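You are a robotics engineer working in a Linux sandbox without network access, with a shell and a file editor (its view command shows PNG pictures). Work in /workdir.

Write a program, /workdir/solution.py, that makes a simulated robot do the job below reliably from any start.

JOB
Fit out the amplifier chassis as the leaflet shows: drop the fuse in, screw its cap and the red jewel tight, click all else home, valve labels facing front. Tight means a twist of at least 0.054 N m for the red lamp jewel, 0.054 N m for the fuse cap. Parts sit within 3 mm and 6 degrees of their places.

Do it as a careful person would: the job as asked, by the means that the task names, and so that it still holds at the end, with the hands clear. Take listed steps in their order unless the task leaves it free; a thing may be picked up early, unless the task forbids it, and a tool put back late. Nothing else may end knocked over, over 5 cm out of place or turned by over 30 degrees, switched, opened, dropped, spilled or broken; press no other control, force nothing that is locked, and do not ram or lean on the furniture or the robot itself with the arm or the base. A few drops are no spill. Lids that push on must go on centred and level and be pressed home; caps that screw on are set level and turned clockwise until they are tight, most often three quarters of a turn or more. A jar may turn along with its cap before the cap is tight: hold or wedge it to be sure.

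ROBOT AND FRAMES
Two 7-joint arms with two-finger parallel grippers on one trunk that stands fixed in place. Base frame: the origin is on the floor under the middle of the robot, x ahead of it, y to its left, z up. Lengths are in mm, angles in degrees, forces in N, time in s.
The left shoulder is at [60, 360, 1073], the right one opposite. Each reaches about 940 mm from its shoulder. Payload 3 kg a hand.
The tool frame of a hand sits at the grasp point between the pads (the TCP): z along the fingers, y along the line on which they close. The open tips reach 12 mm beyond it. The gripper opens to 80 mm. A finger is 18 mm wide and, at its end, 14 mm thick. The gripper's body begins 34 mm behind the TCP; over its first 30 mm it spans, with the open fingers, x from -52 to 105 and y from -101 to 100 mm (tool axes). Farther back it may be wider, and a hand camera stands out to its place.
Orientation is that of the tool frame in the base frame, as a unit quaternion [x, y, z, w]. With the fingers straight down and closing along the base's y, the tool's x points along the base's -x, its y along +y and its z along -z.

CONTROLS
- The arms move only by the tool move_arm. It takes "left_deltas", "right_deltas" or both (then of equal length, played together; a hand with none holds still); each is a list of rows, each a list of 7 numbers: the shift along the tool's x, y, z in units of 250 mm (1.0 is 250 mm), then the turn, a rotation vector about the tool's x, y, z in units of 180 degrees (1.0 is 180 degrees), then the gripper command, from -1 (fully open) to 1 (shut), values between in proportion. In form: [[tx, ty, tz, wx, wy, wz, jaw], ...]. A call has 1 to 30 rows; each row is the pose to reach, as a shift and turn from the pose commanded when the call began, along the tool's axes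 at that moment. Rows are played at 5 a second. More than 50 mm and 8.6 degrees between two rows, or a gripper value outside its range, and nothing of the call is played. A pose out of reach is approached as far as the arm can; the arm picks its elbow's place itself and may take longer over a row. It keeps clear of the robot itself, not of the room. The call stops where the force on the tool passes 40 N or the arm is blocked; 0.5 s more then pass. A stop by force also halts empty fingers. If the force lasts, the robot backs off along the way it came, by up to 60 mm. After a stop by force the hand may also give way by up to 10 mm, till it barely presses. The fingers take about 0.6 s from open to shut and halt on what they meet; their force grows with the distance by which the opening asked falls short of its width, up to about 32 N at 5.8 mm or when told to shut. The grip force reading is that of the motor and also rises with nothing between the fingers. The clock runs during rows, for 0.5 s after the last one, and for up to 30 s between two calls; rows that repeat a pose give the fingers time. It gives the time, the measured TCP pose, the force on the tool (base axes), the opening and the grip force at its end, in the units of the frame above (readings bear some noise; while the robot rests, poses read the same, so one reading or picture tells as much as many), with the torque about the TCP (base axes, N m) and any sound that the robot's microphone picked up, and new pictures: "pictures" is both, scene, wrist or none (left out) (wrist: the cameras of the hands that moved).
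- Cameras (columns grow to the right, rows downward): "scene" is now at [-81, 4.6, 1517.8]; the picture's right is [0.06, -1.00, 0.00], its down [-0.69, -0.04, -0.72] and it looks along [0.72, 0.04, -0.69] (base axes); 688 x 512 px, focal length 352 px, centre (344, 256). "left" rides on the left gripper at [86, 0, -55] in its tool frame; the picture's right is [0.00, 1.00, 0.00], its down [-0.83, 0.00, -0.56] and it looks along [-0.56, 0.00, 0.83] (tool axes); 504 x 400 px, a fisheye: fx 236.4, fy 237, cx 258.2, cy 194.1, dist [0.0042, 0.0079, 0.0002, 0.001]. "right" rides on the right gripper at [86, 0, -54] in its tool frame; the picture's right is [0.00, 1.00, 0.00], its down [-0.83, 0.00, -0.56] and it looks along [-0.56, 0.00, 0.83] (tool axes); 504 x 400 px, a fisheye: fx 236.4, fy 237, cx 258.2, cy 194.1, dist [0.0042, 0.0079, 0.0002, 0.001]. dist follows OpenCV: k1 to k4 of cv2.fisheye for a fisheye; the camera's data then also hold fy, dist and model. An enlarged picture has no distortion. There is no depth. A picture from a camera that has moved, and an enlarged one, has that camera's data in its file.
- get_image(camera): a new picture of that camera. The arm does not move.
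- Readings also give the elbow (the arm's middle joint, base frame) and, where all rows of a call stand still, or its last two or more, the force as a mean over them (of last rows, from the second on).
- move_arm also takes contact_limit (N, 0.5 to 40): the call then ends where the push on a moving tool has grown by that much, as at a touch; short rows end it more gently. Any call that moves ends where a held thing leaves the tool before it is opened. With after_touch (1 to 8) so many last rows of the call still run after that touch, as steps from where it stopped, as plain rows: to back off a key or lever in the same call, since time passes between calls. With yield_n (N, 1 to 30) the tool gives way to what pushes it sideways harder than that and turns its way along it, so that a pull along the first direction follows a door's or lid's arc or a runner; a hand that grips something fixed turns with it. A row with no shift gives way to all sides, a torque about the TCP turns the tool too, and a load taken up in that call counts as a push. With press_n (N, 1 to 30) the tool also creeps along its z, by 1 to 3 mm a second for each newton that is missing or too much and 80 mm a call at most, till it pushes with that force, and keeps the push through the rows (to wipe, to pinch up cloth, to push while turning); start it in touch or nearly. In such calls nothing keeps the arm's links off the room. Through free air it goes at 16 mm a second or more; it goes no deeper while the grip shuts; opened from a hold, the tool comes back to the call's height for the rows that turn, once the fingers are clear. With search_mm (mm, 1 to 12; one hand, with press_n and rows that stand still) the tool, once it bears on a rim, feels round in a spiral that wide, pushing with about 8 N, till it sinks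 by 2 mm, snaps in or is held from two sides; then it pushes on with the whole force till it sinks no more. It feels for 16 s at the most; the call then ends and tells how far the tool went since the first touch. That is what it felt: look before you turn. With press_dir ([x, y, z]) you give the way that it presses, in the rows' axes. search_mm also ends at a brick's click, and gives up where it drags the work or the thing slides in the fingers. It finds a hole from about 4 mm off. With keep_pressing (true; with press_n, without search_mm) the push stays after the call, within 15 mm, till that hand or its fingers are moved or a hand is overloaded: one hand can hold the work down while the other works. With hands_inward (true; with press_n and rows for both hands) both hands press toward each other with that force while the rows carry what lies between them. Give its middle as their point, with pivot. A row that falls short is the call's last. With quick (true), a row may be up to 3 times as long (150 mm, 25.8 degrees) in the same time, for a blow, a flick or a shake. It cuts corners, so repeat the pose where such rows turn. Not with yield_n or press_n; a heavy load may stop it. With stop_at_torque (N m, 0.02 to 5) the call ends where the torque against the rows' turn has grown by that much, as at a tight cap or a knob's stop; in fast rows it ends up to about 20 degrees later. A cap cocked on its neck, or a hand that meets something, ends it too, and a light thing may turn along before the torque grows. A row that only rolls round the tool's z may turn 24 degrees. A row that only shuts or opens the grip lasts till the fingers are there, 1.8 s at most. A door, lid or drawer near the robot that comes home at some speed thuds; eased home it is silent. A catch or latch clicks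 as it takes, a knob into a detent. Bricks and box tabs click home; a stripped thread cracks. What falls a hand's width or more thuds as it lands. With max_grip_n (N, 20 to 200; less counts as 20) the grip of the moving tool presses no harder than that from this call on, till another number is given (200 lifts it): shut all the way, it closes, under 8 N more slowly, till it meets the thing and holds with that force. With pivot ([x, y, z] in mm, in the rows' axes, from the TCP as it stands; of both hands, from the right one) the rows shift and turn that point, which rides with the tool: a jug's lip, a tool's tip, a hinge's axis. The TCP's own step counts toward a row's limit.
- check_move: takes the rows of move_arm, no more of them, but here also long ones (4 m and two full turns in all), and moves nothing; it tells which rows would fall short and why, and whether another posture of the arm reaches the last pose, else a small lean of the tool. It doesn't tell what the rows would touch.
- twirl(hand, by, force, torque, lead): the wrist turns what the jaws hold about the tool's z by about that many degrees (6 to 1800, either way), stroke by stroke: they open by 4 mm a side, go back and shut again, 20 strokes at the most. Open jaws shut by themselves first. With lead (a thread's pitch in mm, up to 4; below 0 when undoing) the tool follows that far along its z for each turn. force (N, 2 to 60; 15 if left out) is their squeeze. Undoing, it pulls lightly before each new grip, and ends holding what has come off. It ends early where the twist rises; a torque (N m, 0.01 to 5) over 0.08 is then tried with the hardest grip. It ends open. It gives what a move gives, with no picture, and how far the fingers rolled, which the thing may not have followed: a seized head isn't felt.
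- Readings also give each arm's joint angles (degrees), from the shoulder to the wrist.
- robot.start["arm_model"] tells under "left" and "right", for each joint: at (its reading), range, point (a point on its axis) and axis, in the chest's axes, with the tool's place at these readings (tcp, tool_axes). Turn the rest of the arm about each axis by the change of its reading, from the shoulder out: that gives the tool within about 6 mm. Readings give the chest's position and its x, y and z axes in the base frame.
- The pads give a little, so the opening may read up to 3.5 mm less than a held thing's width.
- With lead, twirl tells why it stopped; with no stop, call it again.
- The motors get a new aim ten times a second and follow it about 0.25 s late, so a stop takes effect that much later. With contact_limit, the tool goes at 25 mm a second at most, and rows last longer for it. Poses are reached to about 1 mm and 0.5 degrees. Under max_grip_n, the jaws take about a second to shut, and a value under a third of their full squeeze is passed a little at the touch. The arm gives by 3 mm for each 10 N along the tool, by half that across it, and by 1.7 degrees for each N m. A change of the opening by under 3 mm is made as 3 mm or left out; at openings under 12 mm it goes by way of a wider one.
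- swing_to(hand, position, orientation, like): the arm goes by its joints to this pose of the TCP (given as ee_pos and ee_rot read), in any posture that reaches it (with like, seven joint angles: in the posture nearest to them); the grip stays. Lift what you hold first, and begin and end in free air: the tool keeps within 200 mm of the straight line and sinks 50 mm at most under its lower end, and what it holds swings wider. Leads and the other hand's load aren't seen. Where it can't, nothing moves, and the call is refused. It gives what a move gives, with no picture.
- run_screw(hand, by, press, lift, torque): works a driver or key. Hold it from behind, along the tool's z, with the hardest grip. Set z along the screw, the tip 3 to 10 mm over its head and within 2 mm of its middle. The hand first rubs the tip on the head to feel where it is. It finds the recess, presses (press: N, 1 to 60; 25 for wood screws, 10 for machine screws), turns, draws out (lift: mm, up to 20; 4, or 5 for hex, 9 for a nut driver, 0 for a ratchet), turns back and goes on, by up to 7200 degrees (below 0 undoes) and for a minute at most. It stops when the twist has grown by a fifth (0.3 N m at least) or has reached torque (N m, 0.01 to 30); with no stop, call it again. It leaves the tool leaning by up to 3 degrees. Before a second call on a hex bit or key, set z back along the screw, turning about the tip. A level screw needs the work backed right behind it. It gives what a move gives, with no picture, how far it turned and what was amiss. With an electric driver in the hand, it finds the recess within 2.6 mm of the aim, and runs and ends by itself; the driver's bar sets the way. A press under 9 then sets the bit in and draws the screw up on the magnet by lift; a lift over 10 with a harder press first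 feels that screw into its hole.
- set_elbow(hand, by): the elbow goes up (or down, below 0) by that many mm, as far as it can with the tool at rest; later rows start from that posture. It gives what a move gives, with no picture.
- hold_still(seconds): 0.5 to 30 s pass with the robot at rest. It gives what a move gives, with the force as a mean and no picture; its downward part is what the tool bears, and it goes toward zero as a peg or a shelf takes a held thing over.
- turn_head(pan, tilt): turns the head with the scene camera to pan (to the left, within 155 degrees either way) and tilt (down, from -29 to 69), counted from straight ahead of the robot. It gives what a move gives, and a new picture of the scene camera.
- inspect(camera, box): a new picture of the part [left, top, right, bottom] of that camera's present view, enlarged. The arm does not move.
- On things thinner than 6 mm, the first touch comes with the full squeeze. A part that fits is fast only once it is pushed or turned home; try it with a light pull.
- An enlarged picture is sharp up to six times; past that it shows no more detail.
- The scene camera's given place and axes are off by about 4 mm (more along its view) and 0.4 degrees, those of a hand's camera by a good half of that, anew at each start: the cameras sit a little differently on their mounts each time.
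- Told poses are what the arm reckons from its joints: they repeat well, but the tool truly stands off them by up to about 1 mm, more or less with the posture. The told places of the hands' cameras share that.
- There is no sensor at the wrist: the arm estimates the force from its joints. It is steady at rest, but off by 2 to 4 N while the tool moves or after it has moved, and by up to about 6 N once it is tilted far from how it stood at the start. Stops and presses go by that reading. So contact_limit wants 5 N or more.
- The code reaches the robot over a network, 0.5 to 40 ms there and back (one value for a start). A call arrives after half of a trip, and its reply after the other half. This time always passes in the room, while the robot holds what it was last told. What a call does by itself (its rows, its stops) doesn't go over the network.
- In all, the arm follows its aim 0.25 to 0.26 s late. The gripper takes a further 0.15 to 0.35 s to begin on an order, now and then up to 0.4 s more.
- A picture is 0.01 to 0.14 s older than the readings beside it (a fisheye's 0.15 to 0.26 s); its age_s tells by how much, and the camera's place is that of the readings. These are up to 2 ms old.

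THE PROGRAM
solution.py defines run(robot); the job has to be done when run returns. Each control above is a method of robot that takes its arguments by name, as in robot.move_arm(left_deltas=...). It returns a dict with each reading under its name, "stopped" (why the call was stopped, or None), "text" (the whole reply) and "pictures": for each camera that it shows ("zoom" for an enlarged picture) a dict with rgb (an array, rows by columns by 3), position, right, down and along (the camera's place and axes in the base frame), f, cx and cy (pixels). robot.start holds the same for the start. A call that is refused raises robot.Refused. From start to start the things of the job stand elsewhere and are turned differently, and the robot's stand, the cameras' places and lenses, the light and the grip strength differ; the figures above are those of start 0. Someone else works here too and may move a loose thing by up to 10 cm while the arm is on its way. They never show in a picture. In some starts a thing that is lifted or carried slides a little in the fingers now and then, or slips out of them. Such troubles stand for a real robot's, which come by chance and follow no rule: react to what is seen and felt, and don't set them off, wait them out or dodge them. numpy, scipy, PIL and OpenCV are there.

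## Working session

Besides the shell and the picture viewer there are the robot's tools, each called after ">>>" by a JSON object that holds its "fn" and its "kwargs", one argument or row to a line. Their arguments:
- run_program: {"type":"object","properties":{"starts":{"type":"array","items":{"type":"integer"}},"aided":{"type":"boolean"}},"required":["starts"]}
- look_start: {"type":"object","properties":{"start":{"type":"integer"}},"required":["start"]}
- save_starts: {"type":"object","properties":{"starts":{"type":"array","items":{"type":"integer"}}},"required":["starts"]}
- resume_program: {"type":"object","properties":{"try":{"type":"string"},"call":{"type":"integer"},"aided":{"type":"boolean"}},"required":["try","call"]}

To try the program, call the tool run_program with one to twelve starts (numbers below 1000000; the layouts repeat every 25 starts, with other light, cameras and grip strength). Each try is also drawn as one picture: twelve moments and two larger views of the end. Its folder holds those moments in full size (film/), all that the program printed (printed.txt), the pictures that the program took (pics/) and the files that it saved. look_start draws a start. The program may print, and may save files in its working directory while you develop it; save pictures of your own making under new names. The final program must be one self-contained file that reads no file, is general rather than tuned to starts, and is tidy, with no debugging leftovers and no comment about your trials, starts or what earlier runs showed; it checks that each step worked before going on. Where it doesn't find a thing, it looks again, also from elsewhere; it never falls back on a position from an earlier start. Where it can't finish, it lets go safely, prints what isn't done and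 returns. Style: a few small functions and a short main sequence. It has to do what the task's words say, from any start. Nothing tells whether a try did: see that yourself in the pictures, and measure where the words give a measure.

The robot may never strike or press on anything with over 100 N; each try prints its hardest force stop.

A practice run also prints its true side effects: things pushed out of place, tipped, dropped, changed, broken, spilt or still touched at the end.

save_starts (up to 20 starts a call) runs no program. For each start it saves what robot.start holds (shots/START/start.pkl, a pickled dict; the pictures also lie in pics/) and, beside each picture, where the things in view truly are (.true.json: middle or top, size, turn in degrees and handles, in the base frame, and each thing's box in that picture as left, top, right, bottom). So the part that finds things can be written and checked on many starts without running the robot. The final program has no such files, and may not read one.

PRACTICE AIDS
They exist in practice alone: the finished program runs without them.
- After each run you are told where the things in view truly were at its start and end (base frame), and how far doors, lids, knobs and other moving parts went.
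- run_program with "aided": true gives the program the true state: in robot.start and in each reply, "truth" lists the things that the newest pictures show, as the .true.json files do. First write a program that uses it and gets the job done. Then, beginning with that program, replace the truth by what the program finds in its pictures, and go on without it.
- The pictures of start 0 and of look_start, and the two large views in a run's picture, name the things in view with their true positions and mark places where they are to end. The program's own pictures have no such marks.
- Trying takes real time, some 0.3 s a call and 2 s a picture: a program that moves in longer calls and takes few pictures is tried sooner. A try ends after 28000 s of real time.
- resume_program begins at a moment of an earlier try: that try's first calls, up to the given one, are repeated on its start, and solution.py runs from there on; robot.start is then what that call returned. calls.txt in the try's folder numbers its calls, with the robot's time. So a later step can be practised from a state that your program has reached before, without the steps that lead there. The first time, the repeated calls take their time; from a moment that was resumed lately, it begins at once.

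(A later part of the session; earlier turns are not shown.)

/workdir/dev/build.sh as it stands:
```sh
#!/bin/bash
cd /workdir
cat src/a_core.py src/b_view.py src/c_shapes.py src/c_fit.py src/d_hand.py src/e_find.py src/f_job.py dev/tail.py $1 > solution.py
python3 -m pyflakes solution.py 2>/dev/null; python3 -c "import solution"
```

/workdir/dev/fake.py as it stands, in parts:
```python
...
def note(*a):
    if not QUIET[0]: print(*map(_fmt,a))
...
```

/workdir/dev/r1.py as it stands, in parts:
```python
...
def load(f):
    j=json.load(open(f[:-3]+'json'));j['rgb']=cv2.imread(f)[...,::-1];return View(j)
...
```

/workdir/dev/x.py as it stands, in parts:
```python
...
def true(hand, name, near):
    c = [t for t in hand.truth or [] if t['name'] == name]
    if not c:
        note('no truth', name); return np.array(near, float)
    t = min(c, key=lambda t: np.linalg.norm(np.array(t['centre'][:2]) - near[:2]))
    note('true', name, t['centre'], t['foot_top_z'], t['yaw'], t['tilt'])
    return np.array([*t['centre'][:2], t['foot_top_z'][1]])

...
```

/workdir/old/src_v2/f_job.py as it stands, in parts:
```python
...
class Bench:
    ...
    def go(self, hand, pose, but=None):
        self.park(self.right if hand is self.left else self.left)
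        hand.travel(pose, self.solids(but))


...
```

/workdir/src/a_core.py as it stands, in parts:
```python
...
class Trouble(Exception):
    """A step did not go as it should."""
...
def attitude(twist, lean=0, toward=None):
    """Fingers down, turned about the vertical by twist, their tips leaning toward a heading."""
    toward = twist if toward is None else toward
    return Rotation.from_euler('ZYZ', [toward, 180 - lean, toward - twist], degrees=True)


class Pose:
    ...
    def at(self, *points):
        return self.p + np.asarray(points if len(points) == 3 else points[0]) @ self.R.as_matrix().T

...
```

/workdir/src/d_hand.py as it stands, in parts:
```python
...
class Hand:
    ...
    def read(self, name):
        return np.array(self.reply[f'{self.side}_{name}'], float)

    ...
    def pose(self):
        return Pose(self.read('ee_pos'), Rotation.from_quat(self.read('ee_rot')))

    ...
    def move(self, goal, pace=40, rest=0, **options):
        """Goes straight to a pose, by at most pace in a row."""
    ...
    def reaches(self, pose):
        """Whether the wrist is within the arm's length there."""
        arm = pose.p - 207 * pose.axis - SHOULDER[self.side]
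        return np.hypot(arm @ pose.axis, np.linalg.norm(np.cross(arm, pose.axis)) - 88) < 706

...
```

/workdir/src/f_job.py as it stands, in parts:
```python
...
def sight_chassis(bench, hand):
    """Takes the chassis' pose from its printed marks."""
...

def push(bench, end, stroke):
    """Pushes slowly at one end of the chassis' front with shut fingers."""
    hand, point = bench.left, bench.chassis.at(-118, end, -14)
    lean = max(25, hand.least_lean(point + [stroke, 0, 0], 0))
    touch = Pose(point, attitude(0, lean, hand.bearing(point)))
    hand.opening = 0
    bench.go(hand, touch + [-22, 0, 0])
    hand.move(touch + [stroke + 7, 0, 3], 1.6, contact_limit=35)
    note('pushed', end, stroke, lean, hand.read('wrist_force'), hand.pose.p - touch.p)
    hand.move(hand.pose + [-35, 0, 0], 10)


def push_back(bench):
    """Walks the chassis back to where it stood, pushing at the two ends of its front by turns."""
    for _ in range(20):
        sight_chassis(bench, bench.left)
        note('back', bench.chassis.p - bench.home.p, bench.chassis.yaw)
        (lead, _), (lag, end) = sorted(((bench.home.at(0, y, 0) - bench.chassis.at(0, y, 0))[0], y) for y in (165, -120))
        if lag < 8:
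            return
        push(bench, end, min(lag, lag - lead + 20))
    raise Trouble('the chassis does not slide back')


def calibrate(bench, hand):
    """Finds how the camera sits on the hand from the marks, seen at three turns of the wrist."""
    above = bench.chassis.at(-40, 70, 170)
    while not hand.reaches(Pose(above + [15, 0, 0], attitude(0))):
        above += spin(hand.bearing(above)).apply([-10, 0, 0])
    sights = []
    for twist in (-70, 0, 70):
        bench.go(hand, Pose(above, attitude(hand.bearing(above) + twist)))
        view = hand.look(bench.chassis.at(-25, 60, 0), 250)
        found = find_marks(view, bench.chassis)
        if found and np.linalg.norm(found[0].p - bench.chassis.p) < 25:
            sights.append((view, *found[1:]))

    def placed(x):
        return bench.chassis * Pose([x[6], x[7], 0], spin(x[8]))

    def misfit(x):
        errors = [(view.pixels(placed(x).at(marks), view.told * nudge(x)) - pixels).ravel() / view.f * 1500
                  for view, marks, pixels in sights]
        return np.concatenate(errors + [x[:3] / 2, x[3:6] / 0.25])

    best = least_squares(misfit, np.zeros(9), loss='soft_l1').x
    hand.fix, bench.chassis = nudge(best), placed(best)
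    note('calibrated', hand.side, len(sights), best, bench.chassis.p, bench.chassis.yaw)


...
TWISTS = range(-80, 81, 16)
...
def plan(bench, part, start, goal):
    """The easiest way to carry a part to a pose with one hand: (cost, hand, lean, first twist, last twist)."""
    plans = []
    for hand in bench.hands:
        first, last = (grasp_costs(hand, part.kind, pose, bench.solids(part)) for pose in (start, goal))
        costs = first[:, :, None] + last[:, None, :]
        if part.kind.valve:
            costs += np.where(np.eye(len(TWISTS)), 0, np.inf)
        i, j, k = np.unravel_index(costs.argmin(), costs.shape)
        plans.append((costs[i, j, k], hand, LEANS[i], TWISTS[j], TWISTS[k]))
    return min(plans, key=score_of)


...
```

```bash
cd /workdir && python3 - <<'EOF'
s=open('src/f_job.py').read()
a=s.index('def push(bench'); b=s.index('def calibrate(')
s=s[:a]+'''def push(bench, end, stroke):
    """Pushes one end of the chassis' front with the pad of a half open finger, whose spring takes up the jerks."""
    hand, way = bench.left, np.array([stroke + 10, 0, stroke / 4 + 3])
    for lean in range(26, 42, 2):
        touch = bench.chassis * Pose([-105, end, -19], attitude(-90, lean, 0)) * Pose([0, 31, -12])
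        if hand.reaches(touch + way):
            break
    hand.opening = 62
    bench.go(hand, touch + [-10, 0, 0])
    hand.move(touch + [-1, 0, 0], 3, contact_limit=10)
    stopped = hand.move(touch + way, 1.5, rest=2, contact_limit=38)
    note('pushed', end, stroke, lean, stopped, hand.read('wrist_force'), hand.pose.p - touch.p)
    hand.move(hand.pose + [-18, 0, -3], 1.5, contact_limit=38)
    hand.move(hand.pose + [-10, 0, 50], 15)


def push_back(bench):
    """Walks the chassis back to where it stood, pushing at the two ends of its front by turns."""
    for _ in range(40):
        sight_chassis(bench, bench.left)
        note('back', bench.chassis.p - bench.home.p, bench.chassis.yaw)
        lag, end = max(((bench.home.at(0, y, 0) - bench.chassis.at(0, y, 0))[0], y) for y in (197, -197))
        if lag < 12:
            return
        push(bench, end, min(lag, 26))
    raise Trouble('the chassis does not slide back')


'''+s[b:]
s=s.replace("costs += np.where(np.eye(len(TWISTS)), 0, np.inf)","costs += np.where(np.eye(len(TWISTS)), 20 * (np.array(TWISTS) > 16), np.inf)")
open('src/f_job.py','w').write(s)
EOF
cp -r src old/src_v4; dev/build.sh
```

```text
(no output)
```

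>>> {"fn": "run_program", "kwargs": {
  "starts": [1,2,4,7,8,10,11,13],
  "aided": true
}}

```text
start 1: the program ran to its end; ended at 1212 s after 750 calls; force stops 1, the hardest at 40 N; side effects: none; picture: runs/037_start1/film.png
truly, at the start (base frame, mm): small valve middle [641.0, 623.0, 776.0], turned -83.0 degrees; small valve middle [649.0, 562.0, 776.0], turned -83.0 degrees; small valve middle [656.0, 500.0, 776.0], turned -83.0 degrees; black based valve middle [726.0, 634.0, 802.0], turned -83.0 degrees; black based valve middle [733.0, 572.0, 802.0], turned -83.0 degrees; rectifier valve middle [741.0, 511.0, 808.0], turned -83.0 degrees; screening can middle [704.0, -49.0, 776.0], turned -91.0 degrees; screening can middle [703.0, -113.0, 776.0], turned -91.0 degrees; screening can middle [702.0, -177.0, 776.0], turned -91.0 degrees; blue smoothing capacitor middle [771.0, -74.0, 777.0], turned -91.0 degrees; blue smoothing capacitor middle [770.0, -154.0, 777.0], turned -91.0 degrees; amplifier knob middle [780.0, -240.0, 748.0], turned -117.0 degrees; amplifier knob middle [656.0, -91.0, 754.0], turned -91.0 degrees; red lamp jewel middle [607.0, -116.0, 758.0], turned -91.0 degrees; fuse cap middle [655.0, -143.0, 758.0], turned -91.0 degrees; chassis parts tray middle [695.0, -113.0, 749.0], turned -91.0 degrees
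truly, at the end (base frame, mm): small valve middle [803.0, 390.0, 824.0], turned -86.0 degrees; small valve middle [803.0, 325.0, 824.0], turned -91.0 degrees; small valve middle [803.0, 260.0, 824.0], turned -91.0 degrees; black based valve middle [877.0, 304.0, 850.0], turned -91.0 degrees; black based valve middle [877.0, 232.0, 850.0], turned -91.0 degrees; rectifier valve middle [876.0, 155.0, 856.0], turned -90.0 degrees; screening can middle [803.0, 260.0, 827.0], turned -75.0 degrees; screening can middle [803.0, 325.0, 827.0], turned -91.0 degrees; screening can middle [803.0, 390.0, 827.0], turned -59.0 degrees; blue smoothing capacitor middle [802.0, 182.0, 827.0], turned -92.0 degrees; blue smoothing capacitor middle [798.0, 112.0, 827.0], turned -59.0 degrees; amplifier knob middle [743.0, 357.0, 806.0], turned 163.0 degrees; amplifier knob middle [743.0, 290.0, 806.0], turned -91.0 degrees; red lamp jewel middle [739.0, 137.0, 810.0], turned -91.0 degrees; fuse cap middle [746.0, 54.0, 819.0], turned -91.0 degrees; hand microphone middle [433.0, 670.0, 774.0], turned 94.0 degrees

start 2: the program ran to its end; ended at 1403 s after 873 calls; force stops 1, the hardest at 40 N; side effects: none; picture: runs/037_start2/film.png
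truly, at the start (base frame, mm): small valve middle [702.0, 571.0, 776.0], turned -90.0 degrees; small valve middle [701.0, 509.0, 776.0], turned -90.0 degrees; small valve middle [701.0, 447.0, 776.0], turned -90.0 degrees; black based valve middle [787.0, 571.0, 802.0], turned -90.0 degrees; black based valve middle [786.0, 509.0, 802.0], turned -90.0 degrees; rectifier valve middle [786.0, 447.0, 808.0], turned -90.0 degrees; screening can middle [735.0, -114.0, 776.0], turned -90.0 degrees; screening can middle [735.0, -178.0, 776.0], turned -90.0 degrees; screening can middle [735.0, -242.0, 776.0], turned -90.0 degrees; blue smoothing capacitor middle [802.0, -139.0, 777.0], turned -90.0 degrees; blue smoothing capacitor middle [802.0, -219.0, 777.0], turned -90.0 degrees; amplifier knob middle [642.0, -110.0, 754.0], turned -90.0 degrees; amplifier knob middle [687.0, -156.0, 754.0], turned -90.0 degrees; red lamp jewel middle [639.0, -182.0, 758.0], turned -90.0 degrees; fuse cap middle [687.0, -208.0, 758.0], turned -90.0 degrees; chassis parts tray middle [727.0, -178.0, 749.0], turned -90.0 degrees
truly, at the end (base frame, mm): small valve middle [850.0, 339.0, 824.0], turned -90.0 degrees; small valve middle [850.0, 274.0, 824.0], turned -90.0 degrees; small valve middle [850.0, 209.0, 824.0], turned -90.0 degrees; black based valve middle [924.0, 253.0, 850.0], turned -91.0 degrees; black based valve middle [924.0, 181.0, 850.0], turned -91.0 degrees; rectifier valve middle [924.0, 105.0, 856.0], turned -89.0 degrees; screening can middle [850.0, 209.0, 827.0], turned -90.0 degrees; screening can middle [850.0, 274.0, 827.0], turned -91.0 degrees; screening can middle [850.0, 339.0, 827.0], turned -90.0 degrees; blue smoothing capacitor middle [850.0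, 131.0, 827.0], turned -92.0 degrees; blue smoothing capacitor middle [845.0, 61.0, 827.0], turned -90.0 degrees; amplifier knob middle [790.0, 239.0, 806.0], turned -75.0 degrees; amplifier knob middle [790.0, 306.0, 806.0], turned -90.0 degrees; red lamp jewel middle [786.0, 86.0, 810.0], turned -86.0 degrees; fuse cap middle [793.0, 3.0, 819.0], turned -85.0 degrees; hand microphone middle [484.0, 619.0, 774.0], turned 94.0 degrees
Trouble: the blue smoothing capacitor is not where it was

start 4: the program ran to its end; ended at 1420 s after 884 calls; force stops 2, the hardest at 40 N; side effects: none; picture: runs/037_start4/film.png
truly, at the start (base frame, mm): cartridge fuse middle [657.0, -228.0, 762.0], turned -91.0 degrees; small valve middle [684.0, 578.0, 776.0], turned -93.0 degrees; small valve middle [681.0, 516.0, 776.0], turned -93.0 degrees; small valve middle [679.0, 454.0, 776.0], turned -93.0 degrees; black based valve middle [769.0, 574.0, 802.0], turned -93.0 degrees; black based valve middle [766.0, 512.0, 802.0], turned -93.0 degrees; rectifier valve middle [764.0, 450.0, 808.0], turned -93.0 degrees; screening can middle [743.0, -102.0, 776.0], turned -91.0 degrees; screening can middle [741.0, -166.0, 776.0], turned -91.0 degrees; screening can middle [740.0, -230.0, 776.0], turned -91.0 degrees; blue smoothing capacitor middle [809.0, -128.0, 777.0], turned -91.0 degrees; blue smoothing capacitor middle [807.0, -208.0, 777.0], turned -91.0 degrees; amplifier knob middle [650.0, -96.0, 754.0], turned -91.0 degrees; amplifier knob middle [694.0, -143.0, 754.0], turned -91.0 degrees; red lamp jewel middle [645.0, -168.0, 758.0], turned -91.0 degrees; fuse cap middle [693.0, -195.0, 758.0], turned -91.0 degrees
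truly, at the end (base frame, mm): cartridge fuse middle [801.0, 2.0, 811.0], turned -96.0 degrees; small valve middle [851.0, 339.0, 824.0], turned -85.0 degrees; small valve middle [852.0, 274.0, 824.0], turned -88.0 degrees; small valve middle [854.0, 209.0, 824.0], turned -88.0 degrees; black based valve middle [927.0, 254.0, 850.0], turned -89.0 degrees; black based valve middle [928.0, 182.0, 850.0], turned -89.0 degrees; rectifier valve middle [930.0, 106.0, 856.0], turned -90.0 degrees; screening can middle [854.0, 209.0, 827.0], turned -90.0 degrees; screening can middle [852.0, 274.0, 827.0], turned -58.0 degrees; screening can middle [851.0, 339.0, 827.0], turned -89.0 degrees; blue smoothing capacitor middle [855.0, 131.0, 827.0], turned -138.0 degrees; blue smoothing capacitor middle [853.0, 61.0, 827.0], turned -90.0 degrees; amplifier knob middle [793.0, 237.0, 806.0], turned -41.0 degrees; amplifier knob middle [792.0, 304.0, 806.0], turned -73.0 degrees; red lamp jewel middle [793.0, 84.0, 810.0], turned -90.0 degrees; fuse cap middle [802.0, 1.0, 819.0], turned -86.0 degrees

start 7: the program ran to its end; ended at 1235 s after 761 calls; force stops 2, the hardest at 40 N; side effects: none; picture: runs/037_start7/film.png
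truly, at the start (base frame, mm): small valve middle [638.0, 635.0, 776.0], turned -86.0 degrees; small valve middle [643.0, 573.0, 776.0], turned -86.0 degrees; small valve middle [648.0, 511.0, 776.0], turned -86.0 degrees; black based valve middle [723.0, 641.0, 802.0], turned -86.0 degrees; black based valve middle [728.0, 579.0, 802.0], turned -86.0 degrees; rectifier valve middle [732.0, 517.0, 808.0], turned -86.0 degrees; screening can middle [702.0, -61.0, 776.0], turned -90.0 degrees; screening can middle [701.0, -125.0, 776.0], turned -90.0 degrees; screening can middle [701.0, -189.0, 776.0], turned -90.0 degrees; blue smoothing capacitor middle [769.0, -85.0, 777.0], turned -90.0 degrees; blue smoothing capacitor middle [768.0, -165.0, 777.0], turned -90.0 degrees; amplifier knob middle [609.0, -56.0, 754.0], turned -90.0 degrees; amplifier knob middle [654.0, -103.0, 754.0], turned -90.0 degrees; red lamp jewel middle [605.0, -128.0, 758.0], turned -90.0 degrees; fuse cap middle [653.0, -155.0, 758.0], turned -90.0 degrees; chassis parts tray middle [693.0, -125.0, 749.0], turned -90.0 degrees
truly, at the end (base frame, mm): cartridge fuse middle [739.0, 50.0, 811.0], turned -97.0 degrees; small valve middle [796.0, 386.0, 824.0], turned -90.0 degrees; small valve middle [796.0, 321.0, 824.0], turned -91.0 degrees; small valve middle [796.0, 256.0, 824.0], turned -90.0 degrees; black based valve middle [870.0, 300.0, 850.0], turned -90.0 degrees; black based valve middle [870.0, 228.0, 850.0], turned -91.0 degrees; rectifier valve middle [870.0, 152.0, 856.0], turned -89.0 degrees; screening can middle [796.0, 256.0, 827.0], turned -91.0 degrees; screening can middle [796.0, 321.0, 827.0], turned -90.0 degrees; screening can middle [796.0, 386.0, 827.0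], turned -75.0 degrees; blue smoothing capacitor middle [796.0, 178.0, 827.0], turned -139.0 degrees; blue smoothing capacitor middle [792.0, 108.0, 827.0], turned -90.0 degrees; amplifier knob middle [736.0, 286.0, 806.0], turned -90.0 degrees; amplifier knob middle [736.0, 353.0, 806.0], turned -90.0 degrees; red lamp jewel middle [733.0, 133.0, 810.0], turned -84.0 degrees; fuse cap middle [740.0, 50.0, 819.0], turned -87.0 degrees

start 8: the program ran to its end; ended at 1234 s after 758 calls; force stops 3, the hardest at 42 N; side effects: none; picture: runs/037_start8/film.png
truly, at the start (base frame, mm): small valve middle [654.0, 588.0, 776.0], turned -92.0 degrees; small valve middle [652.0, 526.0, 776.0], turned -92.0 degrees; small valve middle [650.0, 464.0, 776.0], turned -92.0 degrees; black based valve middle [739.0, 585.0, 802.0], turned -92.0 degrees; black based valve middle [737.0, 523.0, 802.0], turned -92.0 degrees; rectifier valve middle [735.0, 461.0, 808.0], turned -92.0 degrees; screening can middle [683.0, -100.0, 776.0], turned -94.0 degrees; screening can middle [679.0, -164.0, 776.0], turned -94.0 degrees; screening can middle [675.0, -228.0, 776.0], turned -94.0 degrees; blue smoothing capacitor middle [748.0, -128.0, 777.0], turned -94.0 degrees; blue smoothing capacitor middle [743.0, -208.0, 777.0], turned -94.0 degrees; amplifier knob middle [590.0, -90.0, 754.0], turned -94.0 degrees; amplifier knob middle [632.0, -139.0, 754.0], turned -94.0 degrees; red lamp jewel middle [583.0, -162.0, 758.0], turned -94.0 degrees; fuse cap middle [629.0, -191.0, 758.0], turned -94.0 degrees; chassis parts tray middle [671.0, -163.0, 749.0], turned -94.0 degrees
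truly, at the end (base frame, mm): small valve middle [799.0, 340.0, 824.0], turned -86.0 degrees; small valve middle [800.0, 275.0, 824.0], turned -88.0 degrees; small valve middle [801.0, 210.0, 824.0], turned -90.0 degrees; black based valve middle [874.0, 255.0, 850.0], turned -89.0 degrees; black based valve middle [876.0, 183.0, 850.0], turned -90.0 degrees; rectifier valve middle [877.0, 107.0, 856.0], turned -89.0 degrees; screening can middle [801.0, 210.0, 827.0], turned -74.0 degrees; screening can middle [800.0, 275.0, 827.0], turned -76.0 degrees; screening can middle [798.0, 340.0, 827.0], turned -74.0 degrees; blue smoothing capacitor middle [803.0, 132.0, 827.0], turned -108.0 degrees; blue smoothing capacitor middle [800.0, 62.0, 827.0], turned -93.0 degrees; amplifier knob middle [741.0, 238.0, 806.0], turned -94.0 degrees; amplifier knob middle [739.0, 305.0, 806.0], turned -94.0 degrees; red lamp jewel middle [741.0, 85.0, 810.0], turned -92.0 degrees; fuse cap middle [749.0, 3.0, 819.0], turned -92.0 degrees; hand microphone middle [434.0, 619.0, 774.0], turned 94.0 degrees

start 10: the program ran to its end; ended at 1246 s after 766 calls; force stops 3, the hardest at 42 N; side effects: none; picture: runs/037_start10/film.png
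truly, at the start (base frame, mm): small valve middle [642.0, 612.0, 776.0], turned -89.0 degrees; small valve middle [643.0, 550.0, 776.0], turned -89.0 degrees; small valve middle [645.0, 488.0, 776.0], turned -89.0 degrees; black based valve middle [727.0, 614.0, 802.0], turned -89.0 degrees; black based valve middle [728.0, 552.0, 802.0], turned -89.0 degrees; rectifier valve middle [730.0, 490.0, 808.0], turned -89.0 degrees; screening can middle [713.0, -63.0, 776.0], turned -90.0 degrees; screening can middle [713.0, -127.0, 776.0], turned -90.0 degrees; screening can middle [713.0, -191.0, 776.0], turned -90.0 degrees; blue smoothing capacitor middle [780.0, -87.0, 777.0], turned -90.0 degrees; blue smoothing capacitor middle [780.0, -167.0, 777.0], turned -90.0 degrees; amplifier knob middle [620.0, -59.0, 754.0], turned -90.0 degrees; amplifier knob middle [665.0, -105.0, 754.0], turned -90.0 degrees; red lamp jewel middle [617.0, -131.0, 758.0], turned -90.0 degrees; fuse cap middle [665.0, -157.0, 758.0], turned -90.0 degrees; chassis parts tray middle [705.0, -127.0, 749.0], turned -90.0 degrees
truly, at the end (base frame, mm): small valve middle [802.0, 390.0, 824.0], turned -92.0 degrees; small valve middle [803.0, 325.0, 824.0], turned -88.0 degrees; small valve middle [804.0, 260.0, 824.0], turned -89.0 degrees; black based valve middle [877.0, 305.0, 850.0], turned -89.0 degrees; black based valve middle [878.0, 233.0, 850.0], turned -90.0 degrees; rectifier valve middle [879.0, 157.0, 857.0], turned -88.0 degrees; screening can middle [804.0, 260.0, 827.0], turned -73.0 degrees; screening can middle [803.0, 325.0, 827.0], turned -74.0 degrees; screening can middle [802.0, 390.0, 827.0], turned -57.0 degrees; blue smoothing capacitor middle [805.0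, 182.0, 827.0], turned -89.0 degrees; blue smoothing capacitor middle [802.0, 112.0, 827.0], turned -89.0 degrees; amplifier knob middle [743.0, 289.0, 806.0], turned -89.0 degrees; amplifier knob middle [742.0, 356.0, 806.0], turned -89.0 degrees; red lamp jewel middle [743.0, 136.0, 810.0], turned -85.0 degrees; fuse cap middle [751.0, 53.0, 819.0], turned -83.0 degrees; hand microphone middle [433.0, 670.0, 774.0], turned 94.0 degrees
Trouble: stopped in row 3 (left hand): the held thing left the tool; the commanded pose is now the measured one

start 11: the program ran to its end; ended at 1222 s after 756 calls; force stops 1, the hardest at 40 N; side effects: none; picture: runs/037_start11/film.png
truly, at the start (base frame, mm): cartridge fuse middle [596.0, -233.0, 762.0], turned -92.0 degrees; small valve middle [666.0, 567.0, 776.0], turned -94.0 degrees; small valve middle [662.0, 505.0, 776.0], turned -94.0 degrees; small valve middle [658.0, 443.0, 776.0], turned -94.0 degrees; black based valve middle [751.0, 562.0, 802.0], turned -94.0 degrees; black based valve middle [747.0, 500.0, 802.0], turned -94.0 degrees; rectifier valve middle [743.0, 438.0, 808.0], turned -94.0 degrees; screening can middle [683.0, -109.0, 776.0], turned -92.0 degrees; screening can middle [681.0, -172.0, 776.0], turned -92.0 degrees; screening can middle [679.0, -236.0, 776.0], turned -92.0 degrees; blue smoothing capacitor middle [749.0, -135.0, 777.0], turned -92.0 degrees; blue smoothing capacitor middle [747.0, -215.0, 777.0], turned -92.0 degrees; amplifier knob middle [590.0, -101.0, 754.0], turned -92.0 degrees; amplifier knob middle [634.0, -149.0, 754.0], turned -92.0 degrees; red lamp jewel middle [585.0, -173.0, 758.0], turned -92.0 degrees; fuse cap middle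 [632.0, -201.0, 758.0], turned -92.0 degrees
truly, at the end (base frame, mm): cartridge fuse middle [738.0, 9.0, 811.0], turned -100.0 degrees; small valve middle [805.0, 342.0, 824.0], turned -89.0 degrees; small valve middle [803.0, 277.0, 824.0], turned -91.0 degrees; small valve middle [801.0, 212.0, 824.0], turned -91.0 degrees; black based valve middle [877.0, 254.0, 850.0], turned -92.0 degrees; black based valve middle [874.0, 182.0, 850.0], turned -93.0 degrees; rectifier valve middle [872.0, 106.0, 856.0], turned -92.0 degrees; screening can middle [801.0, 212.0, 827.0], turned -62.0 degrees; screening can middle [803.0, 277.0, 827.0], turned -94.0 degrees; screening can middle [805.0, 342.0, 827.0], turned -96.0 degrees; blue smoothing capacitor middle [798.0, 134.0, 827.0], turned -94.0 degrees; blue smoothing capacitor middle [792.0, 64.0, 827.0], turned -94.0 degrees; amplifier knob middle [742.0, 244.0, 806.0], turned -94.0 degrees; amplifier knob middle [744.0, 311.0, 806.0], turned -94.0 degrees; red lamp jewel middle [734.0, 91.0, 810.0], turned -94.0 degrees; fuse cap middle [738.0, 8.0, 819.0], turned -91.0 degrees

start 13: the program ran to its end; ended at 1290 s after 799 calls; force stops 1, the hardest at 40 N; side effects: none; picture: runs/037_start13/film.png
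truly, at the start (base frame, mm): small valve middle [652.0, 587.0, 776.0], turned -100.0 degrees; small valve middle [641.0, 526.0, 776.0], turned -100.0 degrees; small valve middle [630.0, 465.0, 776.0], turned -100.0 degrees; black based valve middle [736.0, 572.0, 802.0], turned -100.0 degrees; black based valve middle [725.0, 511.0, 802.0], turned -100.0 degrees; rectifier valve middle [714.0, 450.0, 808.0], turned -100.0 degrees; screening can middle [684.0, -103.0, 776.0], turned -91.0 degrees; screening can middle [683.0, -167.0, 776.0], turned -91.0 degrees; screening can middle [682.0, -231.0, 776.0], turned -91.0 degrees; blue smoothing capacitor middle [751.0, -128.0, 777.0], turned -91.0 degrees; blue smoothing capacitor middle [749.0, -208.0, 777.0], turned -91.0 degrees; amplifier knob middle [591.0, -97.0, 754.0], turned -91.0 degrees; amplifier knob middle [636.0, -144.0, 754.0], turned -91.0 degrees; red lamp jewel middle [587.0, -169.0, 758.0], turned -91.0 degrees; fuse cap middle [635.0, -196.0, 758.0], turned -91.0 degrees; chassis parts tray middle [675.0, -167.0, 749.0], turned -91.0 degrees
truly, at the end (base frame, mm): small valve middle [801.0, 341.0, 824.0], turned -91.0 degrees; small valve middle [803.0, 276.0, 824.0], turned -91.0 degrees; small valve middle [804.0, 211.0, 824.0], turned -89.0 degrees; black based valve middle [877.0, 257.0, 850.0], turned -90.0 degrees; black based valve middle [879.0, 185.0, 850.0], turned -90.0 degrees; rectifier valve middle [880.0, 109.0, 857.0], turned -88.0 degrees; screening can middle [804.0, 211.0, 827.0], turned -74.0 degrees; screening can middle [803.0, 276.0, 827.0], turned -90.0 degrees; screening can middle [801.0, 341.0, 827.0], turned -91.0 degrees; blue smoothing capacitor middle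 [806.0, 133.0, 827.0], turned -106.0 degrees; blue smoothing capacitor middle [803.0, 63.0, 827.0], turned -90.0 degrees; amplifier knob middle [743.0, 240.0, 806.0], turned -90.0 degrees; amplifier knob middle [742.0, 307.0, 806.0], turned -90.0 degrees; red lamp jewel middle [744.0, 87.0, 810.0], turned -88.0 degrees; fuse cap middle [753.0, 4.0, 819.0], turned -85.0 degrees; hand microphone middle [433.0, 620.0, 774.0], turned 94.0 degrees
```

View /workdir/runs/037_start1/film.png

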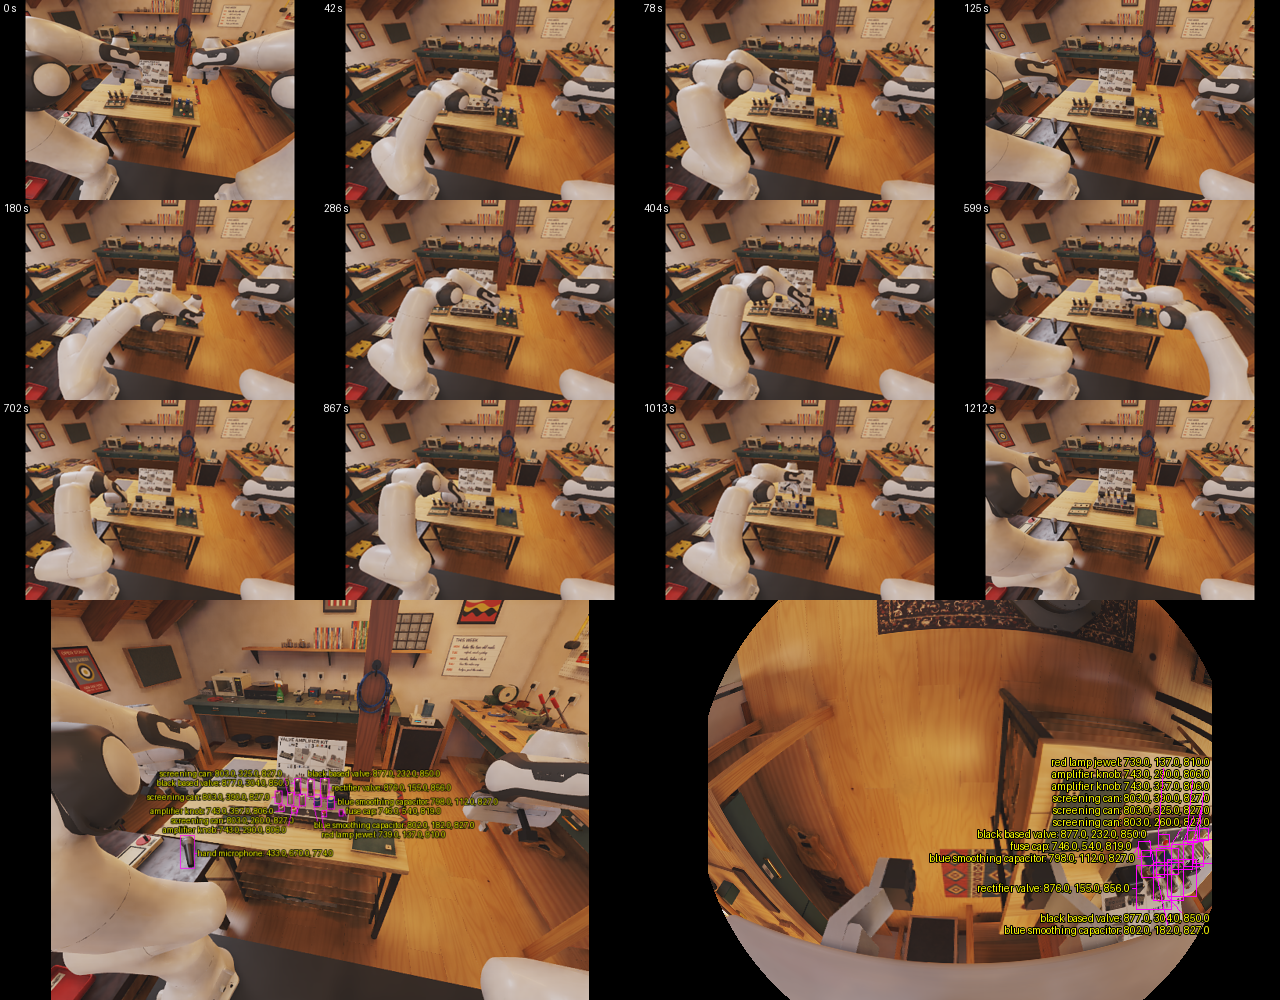

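```bash
cd /workdir; grep -h -B6 -A8 "TROUBLE" runs/037_start2/notes.txt runs/037_start10/notes.txt | cut -c1-200; for s in 1 2 4 7 8 10 11 13; do echo == $s $(grep -c pushed runs/037_start$s/notes.txt) $(grep "back" runs/037_start$s/notes.txt | tail -1); grep "passed its limit\|THUMB\|SLID\|pop\|thud\|crack" runs/037_start$s/notes.txt | cut -c1-140; done
```

```text
#569 touch screening can [-0.2 -0.1 2] [-0.9 -1.8 0.8]
#570    > move_arm heard: snap
#570 in screening can True [-0.1 -0.1 0.5] [-11.1 3.1 30] [29.4]
#573 proud screening can 0.45 [0 -0.2 0.2] (err [0.5 -0.8 0.2] 0 0.00)
#573 plan blue smoothing capacitor 32.00 right 16 0 0
#581 located blue smoothing capacitor 0.02 [-10.3 22.3 0] 0.00 None
#581 TROUBLE the blue smoothing capacitor is not where it was [450.1 600.2 1080.1] [803.9 -140 859.8]
#591 scene chassis 0.65 [740.2 177.4 795.5] 1.70 [740.5 171.5 795.5]
#592 tray 0.42 [728.5 -178.6 752] -0.30
#600    found blue smoothing capacitor 1.97 [803.7 -219.9 746] 0.00 False (err [1.7 -0.9 0.8] 0 0.00)
#600    found blue smoothing capacitor 1.97 [732.3 -147.3 746] 0.00 False (err [2.3 -1.3 0.8] 0 0.00)
#600    found rectifier valve 1.79 [785.5 443.5 748] -1.36 False (err [-0.5 -3.5 0.5] 0 -1.36)
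#600    found black based valve 1.64 [785.9 567.2 748] -1.21 False (err [-1.1 -3.8 0.2] 0 -1.21)
#600    found black based valve 1.56 [785.7 505.3 748] -1.82 False (err [-0.3 -3.7 0.2] 0 -1.82)
#600 survey 5 ()
--
#598 in black based valve True [1.4 -1.1 -0.1] [-9.4 0.8 30.2] [30.2]
#601 proud black based valve 0.45 [0.7 0.7 2.4] (err [-0.2 1.1 2.6] 1 0.47)
#601 plan black based valve 0.00 left 0 0 0
#608 located black based valve 0.45 [-2.2 -3.6 0] 0.75 (err [-0 0.8 0.2] 0 -0.25)
#614 grip black based valve left 0 0 [30.4] [-1.9 0.2 0.9]
#616    > move_arm stopped in row 3 (left hand): the held thing left the tool
#616 TROUBLE stopped in row 3 (left hand): the held thing left the tool; the commanded pose is now the measured one [726.6 614.4 929.9] [449.6 -400.2 1080.3]
#626 scene chassis 0.59 [740.4 223.6 795.5] 2.80 [693.7 225.7 795.5]
#627 tray 0.49 [700.7 -126.8 752] -0.60
#635    found black based valve 1.52 [728.7 619.4 748] 1.82 False (err [2.7 4.4 0.2] 0 -16.18)
#635 survey 1 ()
#635 plan black based valve 0.00 left 0 0 0
#640 located black based valve 0.35 [-2.4 -3.8 0] 16.25 (err [0.2 0.7 0.2] 0 0.07)
#646 grip black based valve left 0 0 [30.4] [-0.2 -0.6 0]
#652 held  0.53 0.58 [-0.4 0.4 0.4] (err [0.3 0.2 0.5] 0 0.19)
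== 1 6 #743 back [0.2 2.1 0] -0.01
#709    > move_arm stopped in row 14 (left hand): the force on the tool passed its limit at 40 N (the readings are from after the stop)
== 2 9 #866 back [-5.3 1.8 0] 0.05
#756    > move_arm stopped in row 23 (left hand): the force on the tool passed its limit at 40 N (the readings are from after the stop)
== 4 12 #876 back [-3.7 -0.3 0] 1.32
#652 held SLID 0.28 0.28 [0.4 -1.6 -3] (err [1.2 -0.8 -1.2] 2 0.99)
#743    > move_arm stopped in row 19 (left hand): the force on the tool passed its limit at 40 N (the readings are from after the stop)
#830    > move_arm stopped in row 13 (left hand): the force on the tool passed its limit at 40 N (the readings are from after the stop)
== 7 7 #753 back [-10.8 -0.5 0] -0.11
#694    > move_arm stopped in row 27 (left hand): the force on the tool passed its limit at 40 N (the readings are from after the stop)
#746    > move_arm stopped in row 19 (left hand): the force on the tool passed its limit at 40 N (the readings are from after the stop)
== 8 8 #750 back [-5.1 -0.2 0] 1.37
#580    > move_arm heard: snap | stopped in row 6 (left hand): the force on the tool passed its limit at 42 N (the readings are from after t
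#665    > move_arm stopped in row 24 (left hand): the force on the tool passed its limit at 40 N (the readings are from after the stop)
#679    > move_arm stopped in row 9 (left hand): the force on the tool passed its limit at 40 N (the readings are from after the stop)
== 10 7 #758 back [-3 2 0] 0.84
#573    > move_arm heard: snap | stopped in row 6 (left hand): the force on the tool passed its limit at 42 N (the readings are from after t
#688    > move_arm stopped in row 14 (left hand): the force on the tool passed its limit at 40 N (the readings are from after the stop)
#715    > move_arm stopped in row 23 (left hand): the force on the tool passed its limit at 40 N (the readings are from after the stop)
== 11 6 #748 back [-5.8 0.8 0] -1.90
#678    > move_arm stopped in row 22 (left hand): the force on the tool passed its limit at 40 N (the readings are from after the stop)
== 13 7 #792 back [-4 2.8 0] 1.44
#637    > move_arm heard: snap | stopped in row 6 (left hand): the force on the tool passed its limit at 40 N (the readings are from after t
```

```bash
cd /workdir && ls runs | head -40 | tr '\n' ' '; ls runs/001*/pics runs/002*/pics 2>/dev/null | grep -v json | head -40 | tr '\n' ' '; ls pics | head; ls runs/037_start1/*.png | head -80 | xargs -n1 basename | tr '\n' ' '
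```

```text
003_start0 004_start0 004_start12 004_start6 005_start12 006_start7 007_start7 008_start7 009_start7 010_start16 011_start16 012_start16 013_start16 014_start16 015_start16 016_start16 017_start16 018_start16 019_start16 020_start17 020_start2 021_start0 021_start1 021_start12 021_start13 021_start16 021_start18 021_start3 021_start5 021_start6 021_start9 022_start0 022_start16 022_start18 022_start3 022_start5 022_start9 023_start3 024_start5 025_start5 film.png k0010_cell.png k0093_cell.png k0095_cell.png k0096_cell.png k0097_cell.png k0098_cell.png k0099_cell.png k0100_cell.png k0101_cell.png k0102_cell.png k0103_cell.png k0104_cell.png k0111_pick.png k0121_held.png k0122_seat.png k0130_done.png k0134_pick.png k0145_held.png k0146_seat.png k0154_done.png k0197_done.png k0201_pick.png k0213_held.png k0214_seat.png k0222_done.png k0263_done.png k0268_pick.png k0280_held.png k0281_seat.png k0289_done.png k0297_pick.png k0309_held.png k0325_pick.png k0338_held.png k0339_seat.png k0348_done.png k0352_pick.png k0365_held.png k0366_seat.png k0375_done.png k0381_pick.png k0392_held.png k0393_seat.png k0402_done.png k0408_pick.png k0420_held.png k0421_seat.png k0428_done.png k0433_pick.png k0446_held.png k0447_seat.png k0456_done.png k0460_pick.png k0471_held.png k0472_seat.png k0481_done.png k0487_pick.png k0501_held.png k0502_seat.png k0511_done.png k0518_pick.png k0530_held.png k0531_seat.png k0539_done.png k0550_pick.png k0562_held.png k0563_seat.png k0570_done.png k0581_pick.png k0592_held.png k0593_seat.png k0602_done.png k0607_pick.png k0621_held.png k0622_seat.png k0631_done.png k0637_pick.png k0651_held.png k0652_seat.png 
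```

```bash
cd /workdir && find runs/003_start0 runs/004_start0 -name "*.png" | head -30; python3 - <<'EOF'
from PIL import Image
import glob
fs=['runs/037_start1/k0268_pick.png','runs/037_start1/k0289_done.png','runs/037_start1/k0297_pick.png','runs/037_start1/k0348_done.png']
im=Image.new('RGB',(1600,400))
for i,f in enumerate(fs): im.paste(Image.open(f).resize((400,400)),(400*i,0))
im.save('dev/a.png')
EOF
```

```text
runs/003_start0/film/01_0s.png
runs/003_start0/film/11_3s.png
runs/003_start0/film/07_3s.png
runs/003_start0/film/10_3s.png
runs/003_start0/film/06_3s.png
runs/003_start0/film/05_3s.png
runs/003_start0/film/02_0s.png
runs/003_start0/film/09_3s.png
runs/003_start0/film/00_0s.png
runs/003_start0/film/03_3s.png
runs/003_start0/film/08_3s.png
runs/003_start0/film/04_3s.png
runs/003_start0/pics/004_zoom.png
runs/003_start0/pics/000_scene.png
runs/003_start0/pics/005_zoom.png
runs/003_start0/pics/000_left.png
runs/003_start0/pics/002_scene.png
runs/003_start0/pics/007_zoom.png
runs/003_start0/pics/000_right.png
runs/003_start0/pics/006_zoom.png
runs/003_start0/pics/003_zoom.png
runs/003_start0/film.png
runs/004_start0/film/04_5s.png
runs/004_start0/film/05_5s.png
runs/004_start0/film/03_5s.png
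runs/004_start0/film/10_8s.png
runs/004_start0/film/01_0s.png
runs/004_start0/film/08_5s.png
runs/004_start0/film/09_8s.png
runs/004_start0/film/02_0s.png
```

View /workdir/dev/a.png

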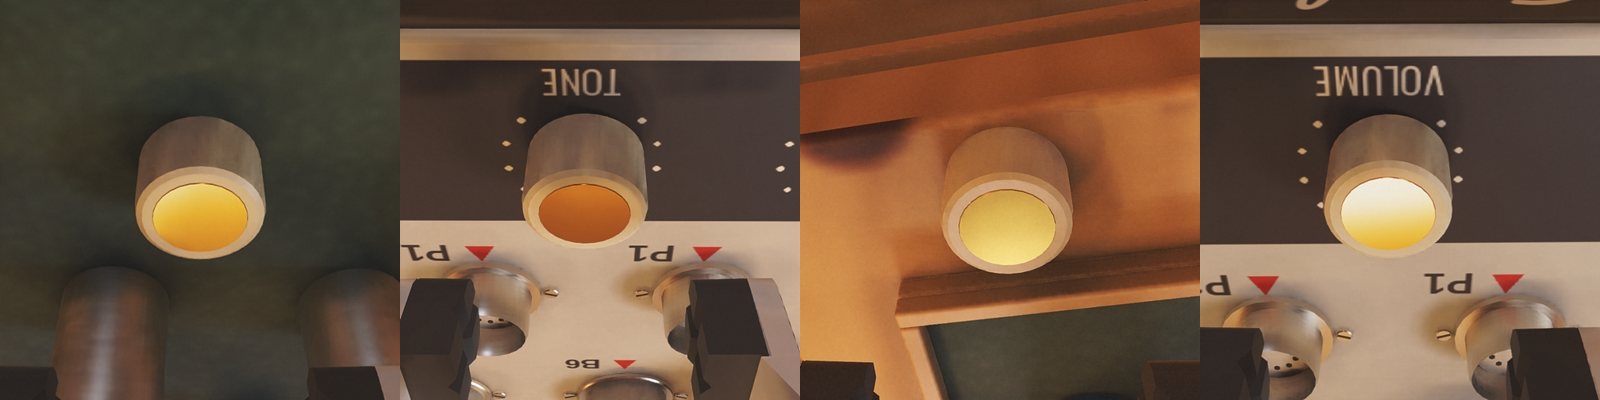

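```bash
cd /workdir && python3 - <<'EOF'
import json,glob,numpy as np
for st in range(25):
    T={}
    for f in glob.glob(f'shots/{st}/pics/*.true.json'):
        for t in json.load(open(f))['things']: T[(t['name'],tuple(t['centre']))]=t
    T=list(T.values())
    odd=[(t['name'],t['centre'],t['yaw'],t['tilt']) for t in T if (t['tilt']>5 or t['foot_top_z'][0]<744) and any(k in t['name'] for k in('valve','can','capac','knob','jewel','fuse')) and 'stand' not in t['name']]
    tray=[t['centre'][:2] for t in T if 'parts tray' in t['name']]
    if odd: print(st,odd,tray)
EOF
ls runs/021_start6/*cell* runs/021_start12/*cell* | head -40; cat dev/p0.py; cat dev/fake.py
```

```text
0 [('amplifier knob', [796.0, -242.0, 748.0], 106.0, 0)] [[740.0, -115.0]]
1 [('amplifier knob', [780.0, -240.0, 748.0], -117.0, 0)] [[695.0, -113.0]]
6 [('screening can', [905.0, -119.0, 755.0], 98.0, 90)] [[690.0, -115.0]]
12 [('screening can', [562.0, -222.0, 755.0], -82.0, 90), ('amplifier knob', [555.0, -85.0, 748.0], 25.0, 0)] [[695.0, -130.0]]
24 [('amplifier knob', [646.0, -149.0, 748.0], 92.0, 0)] [[796.0, -131.0]]
# perception workbench
import pickle,glob,os,sys,warnings;warnings.simplefilter('ignore')
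exec(open('/workdir/src/a_core.py').read());exec(open('/workdir/src/b_view.py').read())
np.set_printoptions(precision=1,suppress=True,linewidth=200)
KINDS={k.name:k for k,_ in STEPS}
def P(m): return Pose(m[0],Rotation.from_quat(m[1]))
def kept(runs,roles=None,kind=None):
    out=[]
    for r in runs:
        if not os.path.exists(r+'/kept.pkl'): continue
        for k in pickle.load(open(r+'/kept.pkl','rb')):
            if (roles is None or k['role'] in roles) and (kind is None or k['kind']==kind.name):
                k['path']=r+'/'+k['file'];out.append(k)
    return out
def view_of(k):
    c=P(k['cam']);M=c.R.as_matrix()
    return View(dict(rgb=cv2.imread(k['path'])[...,::-1],f=k['f'],cx=k['centre'][0],cy=k['centre'][1],position=c.p,right=M[:,0],down=M[:,1],along=M[:,2]))
def true_pose(k,kind=None,near=None):
    kind=kind or KINDS[k['kind']];near=Part(kind,P(k['guess'])).middle if near is None else near
    c=[t for t in k['truth'] if t['name']==kind.name]
    if not c: return None
    t=min(c,key=lambda t:np.linalg.norm(np.array(t['centre'])-near))
    if t['tilt']>1.5 or np.linalg.norm(np.array(t['centre'])-near)>20: return None
    return Pose([*t['centre'][:2],t['foot_top_z'][0]],spin(t['yaw']+90 if kind.valve else 0))
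def sheet(ims,cols,name='/workdir/dev/a.png'):
    H=max(i.shape[0] for i in ims);W=max(i.shape[1] for i in ims);M=np.zeros((-(-len(ims)//cols)*H,cols*W,3),np.uint8)
    for k,i in enumerate(ims): M[k//cols*H:k//cols*H+i.shape[0],k%cols*W:k%cols*W+i.shape[1]]=i
    if M.shape[1]>2000: M=cv2.resize(M,None,fx=2000/M.shape[1],fy=2000/M.shape[1],interpolation=cv2.INTER_AREA)
    cv2.imwrite(name,M)
FULL=['/workdir/runs/020_start2','/workdir/runs/020_start17','/workdir/runs/021_start1']
exec(open('/workdir/src/c_shapes.py').read());exec(open('/workdir/src/c_fit.py').read())
XY=np.eye(6)[:2]
def draw(v,shape,pose,text='',crop=None,scale=1,im=None,col=(0,255,0)):
    if im is None: im=np.ascontiguousarray(cv2.resize((255*(v.rgb/255)**.75)[...,::-1].astype(np.uint8),None,fx=scale,fy=scale))
    pts,n=outline(v,shape,pose);px=(v.pixels(pts)+.5)*scale-.5
    for u in px:
        if abs(u).max()<5000: cv2.circle(im,(int(u[0]*8),int(u[1]*8)),8,col,-1,cv2.LINE_AA,3)
    if crop:
        c=(px.min(0)+px.max(0))/2;h=(px.max(0)-px.min(0)).max()*.62
        im=cv2.warpAffine(im,np.float32([[crop/2/h,0,crop/2-c[0]*crop/2/h],[0,crop/2/h,crop/2-c[1]*crop/2/h]]),(crop,crop),flags=cv2.INTER_CUBIC)
    if text: cv2.putText(im,text,(3,14),0,.45,(0,255,255),1)
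    return im
exec(open('/workdir/dev/p0.py').read())
for f in ('d_hand','e_find','f_job'): exec(open(f'/workdir/src/{f}.py').read())
TRUTH=[[]];QUIET=[False]
src=open('/workdir/dev/tail.py').read()
exec(src[src.index('def _fmt'):src.index('_calls = [0]')]);exec(src[src.index('def error'):src.index('_look = Head')])
def note(*a):
    if not QUIET[0]: print(*map(_fmt,a))
def keep(*a,**k): pass
def fake_bench():
    b=Bench.__new__(Bench);b.head=Head(None);b.hands=[]
    for side in('left','right'):
        h=Hand.__new__(Hand);h.side=side;h.load=None;b.hands.append(h)
    b.left,b.right=b.hands;b.chassis=b.home=b.tray=None;b.loose,b.fitted,b.done=[],[],[]
    return bls: cannot access 'runs/021_start6/*cell*': No such file or directory
ls: cannot access 'runs/021_start12/*cell*': No such file or directory
```

```bash
cd /workdir && ls -d runs/*start6 runs/*start12 runs/*start31 runs/*start37 2>/dev/null; ls runs/021_start6 runs/021_start12 | head -40; cat dev/only_survey.py; grep -l "lying" dev/*.py; sed -n 1,60p dev/r9.py
```

```text
runs/004_start12
runs/004_start6
runs/005_start12
runs/021_start12
runs/021_start6
runs/021_start12:
calls.txt
film
film.png
k0011_full.png
k0012_scene.png
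kept.pkl
log.pkl
notes.txt
pics
printed.txt
solution.py

runs/021_start6:
calls.txt
film
film.png
k0013_full.png
k0014_scene.png
k0015_scene.png
k0016_scene.png
kept.pkl
log.pkl
notes.txt
pics
printed.txt
solution.py

def dev_run(robot):
    bench = Bench(robot)
    prepare(bench)
    note('truth', [(t['name'], t['centre'], t['tilt']) for t in TRUTH[0] if t['tilt'] > 10 or 'tray' in t['name']])
dev/q12.py
exec(open('/workdir/dev/p0.py').read())
runs=sorted(glob.glob('/workdir/runs/022_start*'))+sorted(glob.glob('/workdir/runs/021_start*'))+sorted(glob.glob('/workdir/runs/020_start*'))
import collections
R=collections.defaultdict(list);rng=np.random.default_rng(0);ims=[]
for k in kept(runs,['held','pick','done']):
    kind=KINDS[k['kind']]
    if not kind.valve: continue
    v=view_of(k);g=P(k['guess'])
    c=[t for t in k['truth'] if t['name']==kind.name]
    if not c: continue
    t=min(c,key=lambda t:np.linalg.norm(np.array(t['centre'])-Part(kind,g).middle))
    if t['tilt']>3: continue
    true=Pose(np.array(t['centre'])-kind.height/2*UP,spin(t['yaw']+90))
    across=P(k['tool']).R.apply([0,1,0]);x,y,z=np.c_[[np.cross(across,UP),across,UP],np.zeros((3,3))]
    tw=round((P(k['tool']).yaw-180-true.yaw+180)%360-180);tw=int(round(tw/16)*16)
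    for e in(-14,0,14):
        s,pose=refine(v,SHAPES[kind],true*Pose(R=spin(e)),[x,y],.8)
        p=read_label(v,kind,pose)
        R[kind.name,k['role'],tw].append((p.yaw-true.yaw,s))
for key,x in sorted(R.items()):
    x=np.array(x);print(key,len(x),'%.1f +- %.1f  [%.1f %.1f]'%(np.median(x[:,0]),x[:,0].std(),x[:,0].min(),x[:,0].max()),'score %.2f %.2f'%(x[:,1].mean(),x[:,1].min()))
ims=[]
for k in kept(['/workdir/runs/022_start9'],['pick'],FUSE):
    ims.append(draw(view_of(k),SHAPES[FUSE],P(k['guess']),str(k['n'])))
sheet(ims,4)
```

```bash
cd /workdir && python3 - <<'EOF'
import cv2,numpy as np
a=[cv2.imread(f) for f in ['runs/021_start6/k0014_scene.png','runs/021_start6/k0015_scene.png','runs/021_start12/k0012_scene.png']]
a=[cv2.resize(i,(int(i.shape[1]*560/i.shape[0]),560)) for i in a]
m=np.hstack(a); m=cv2.resize(m,None,fx=min(1,2000/m.shape[1]),fy=min(1,2000/m.shape[1])); cv2.imwrite('dev/a.png',m)
EOF
```

```text
(no output)
```

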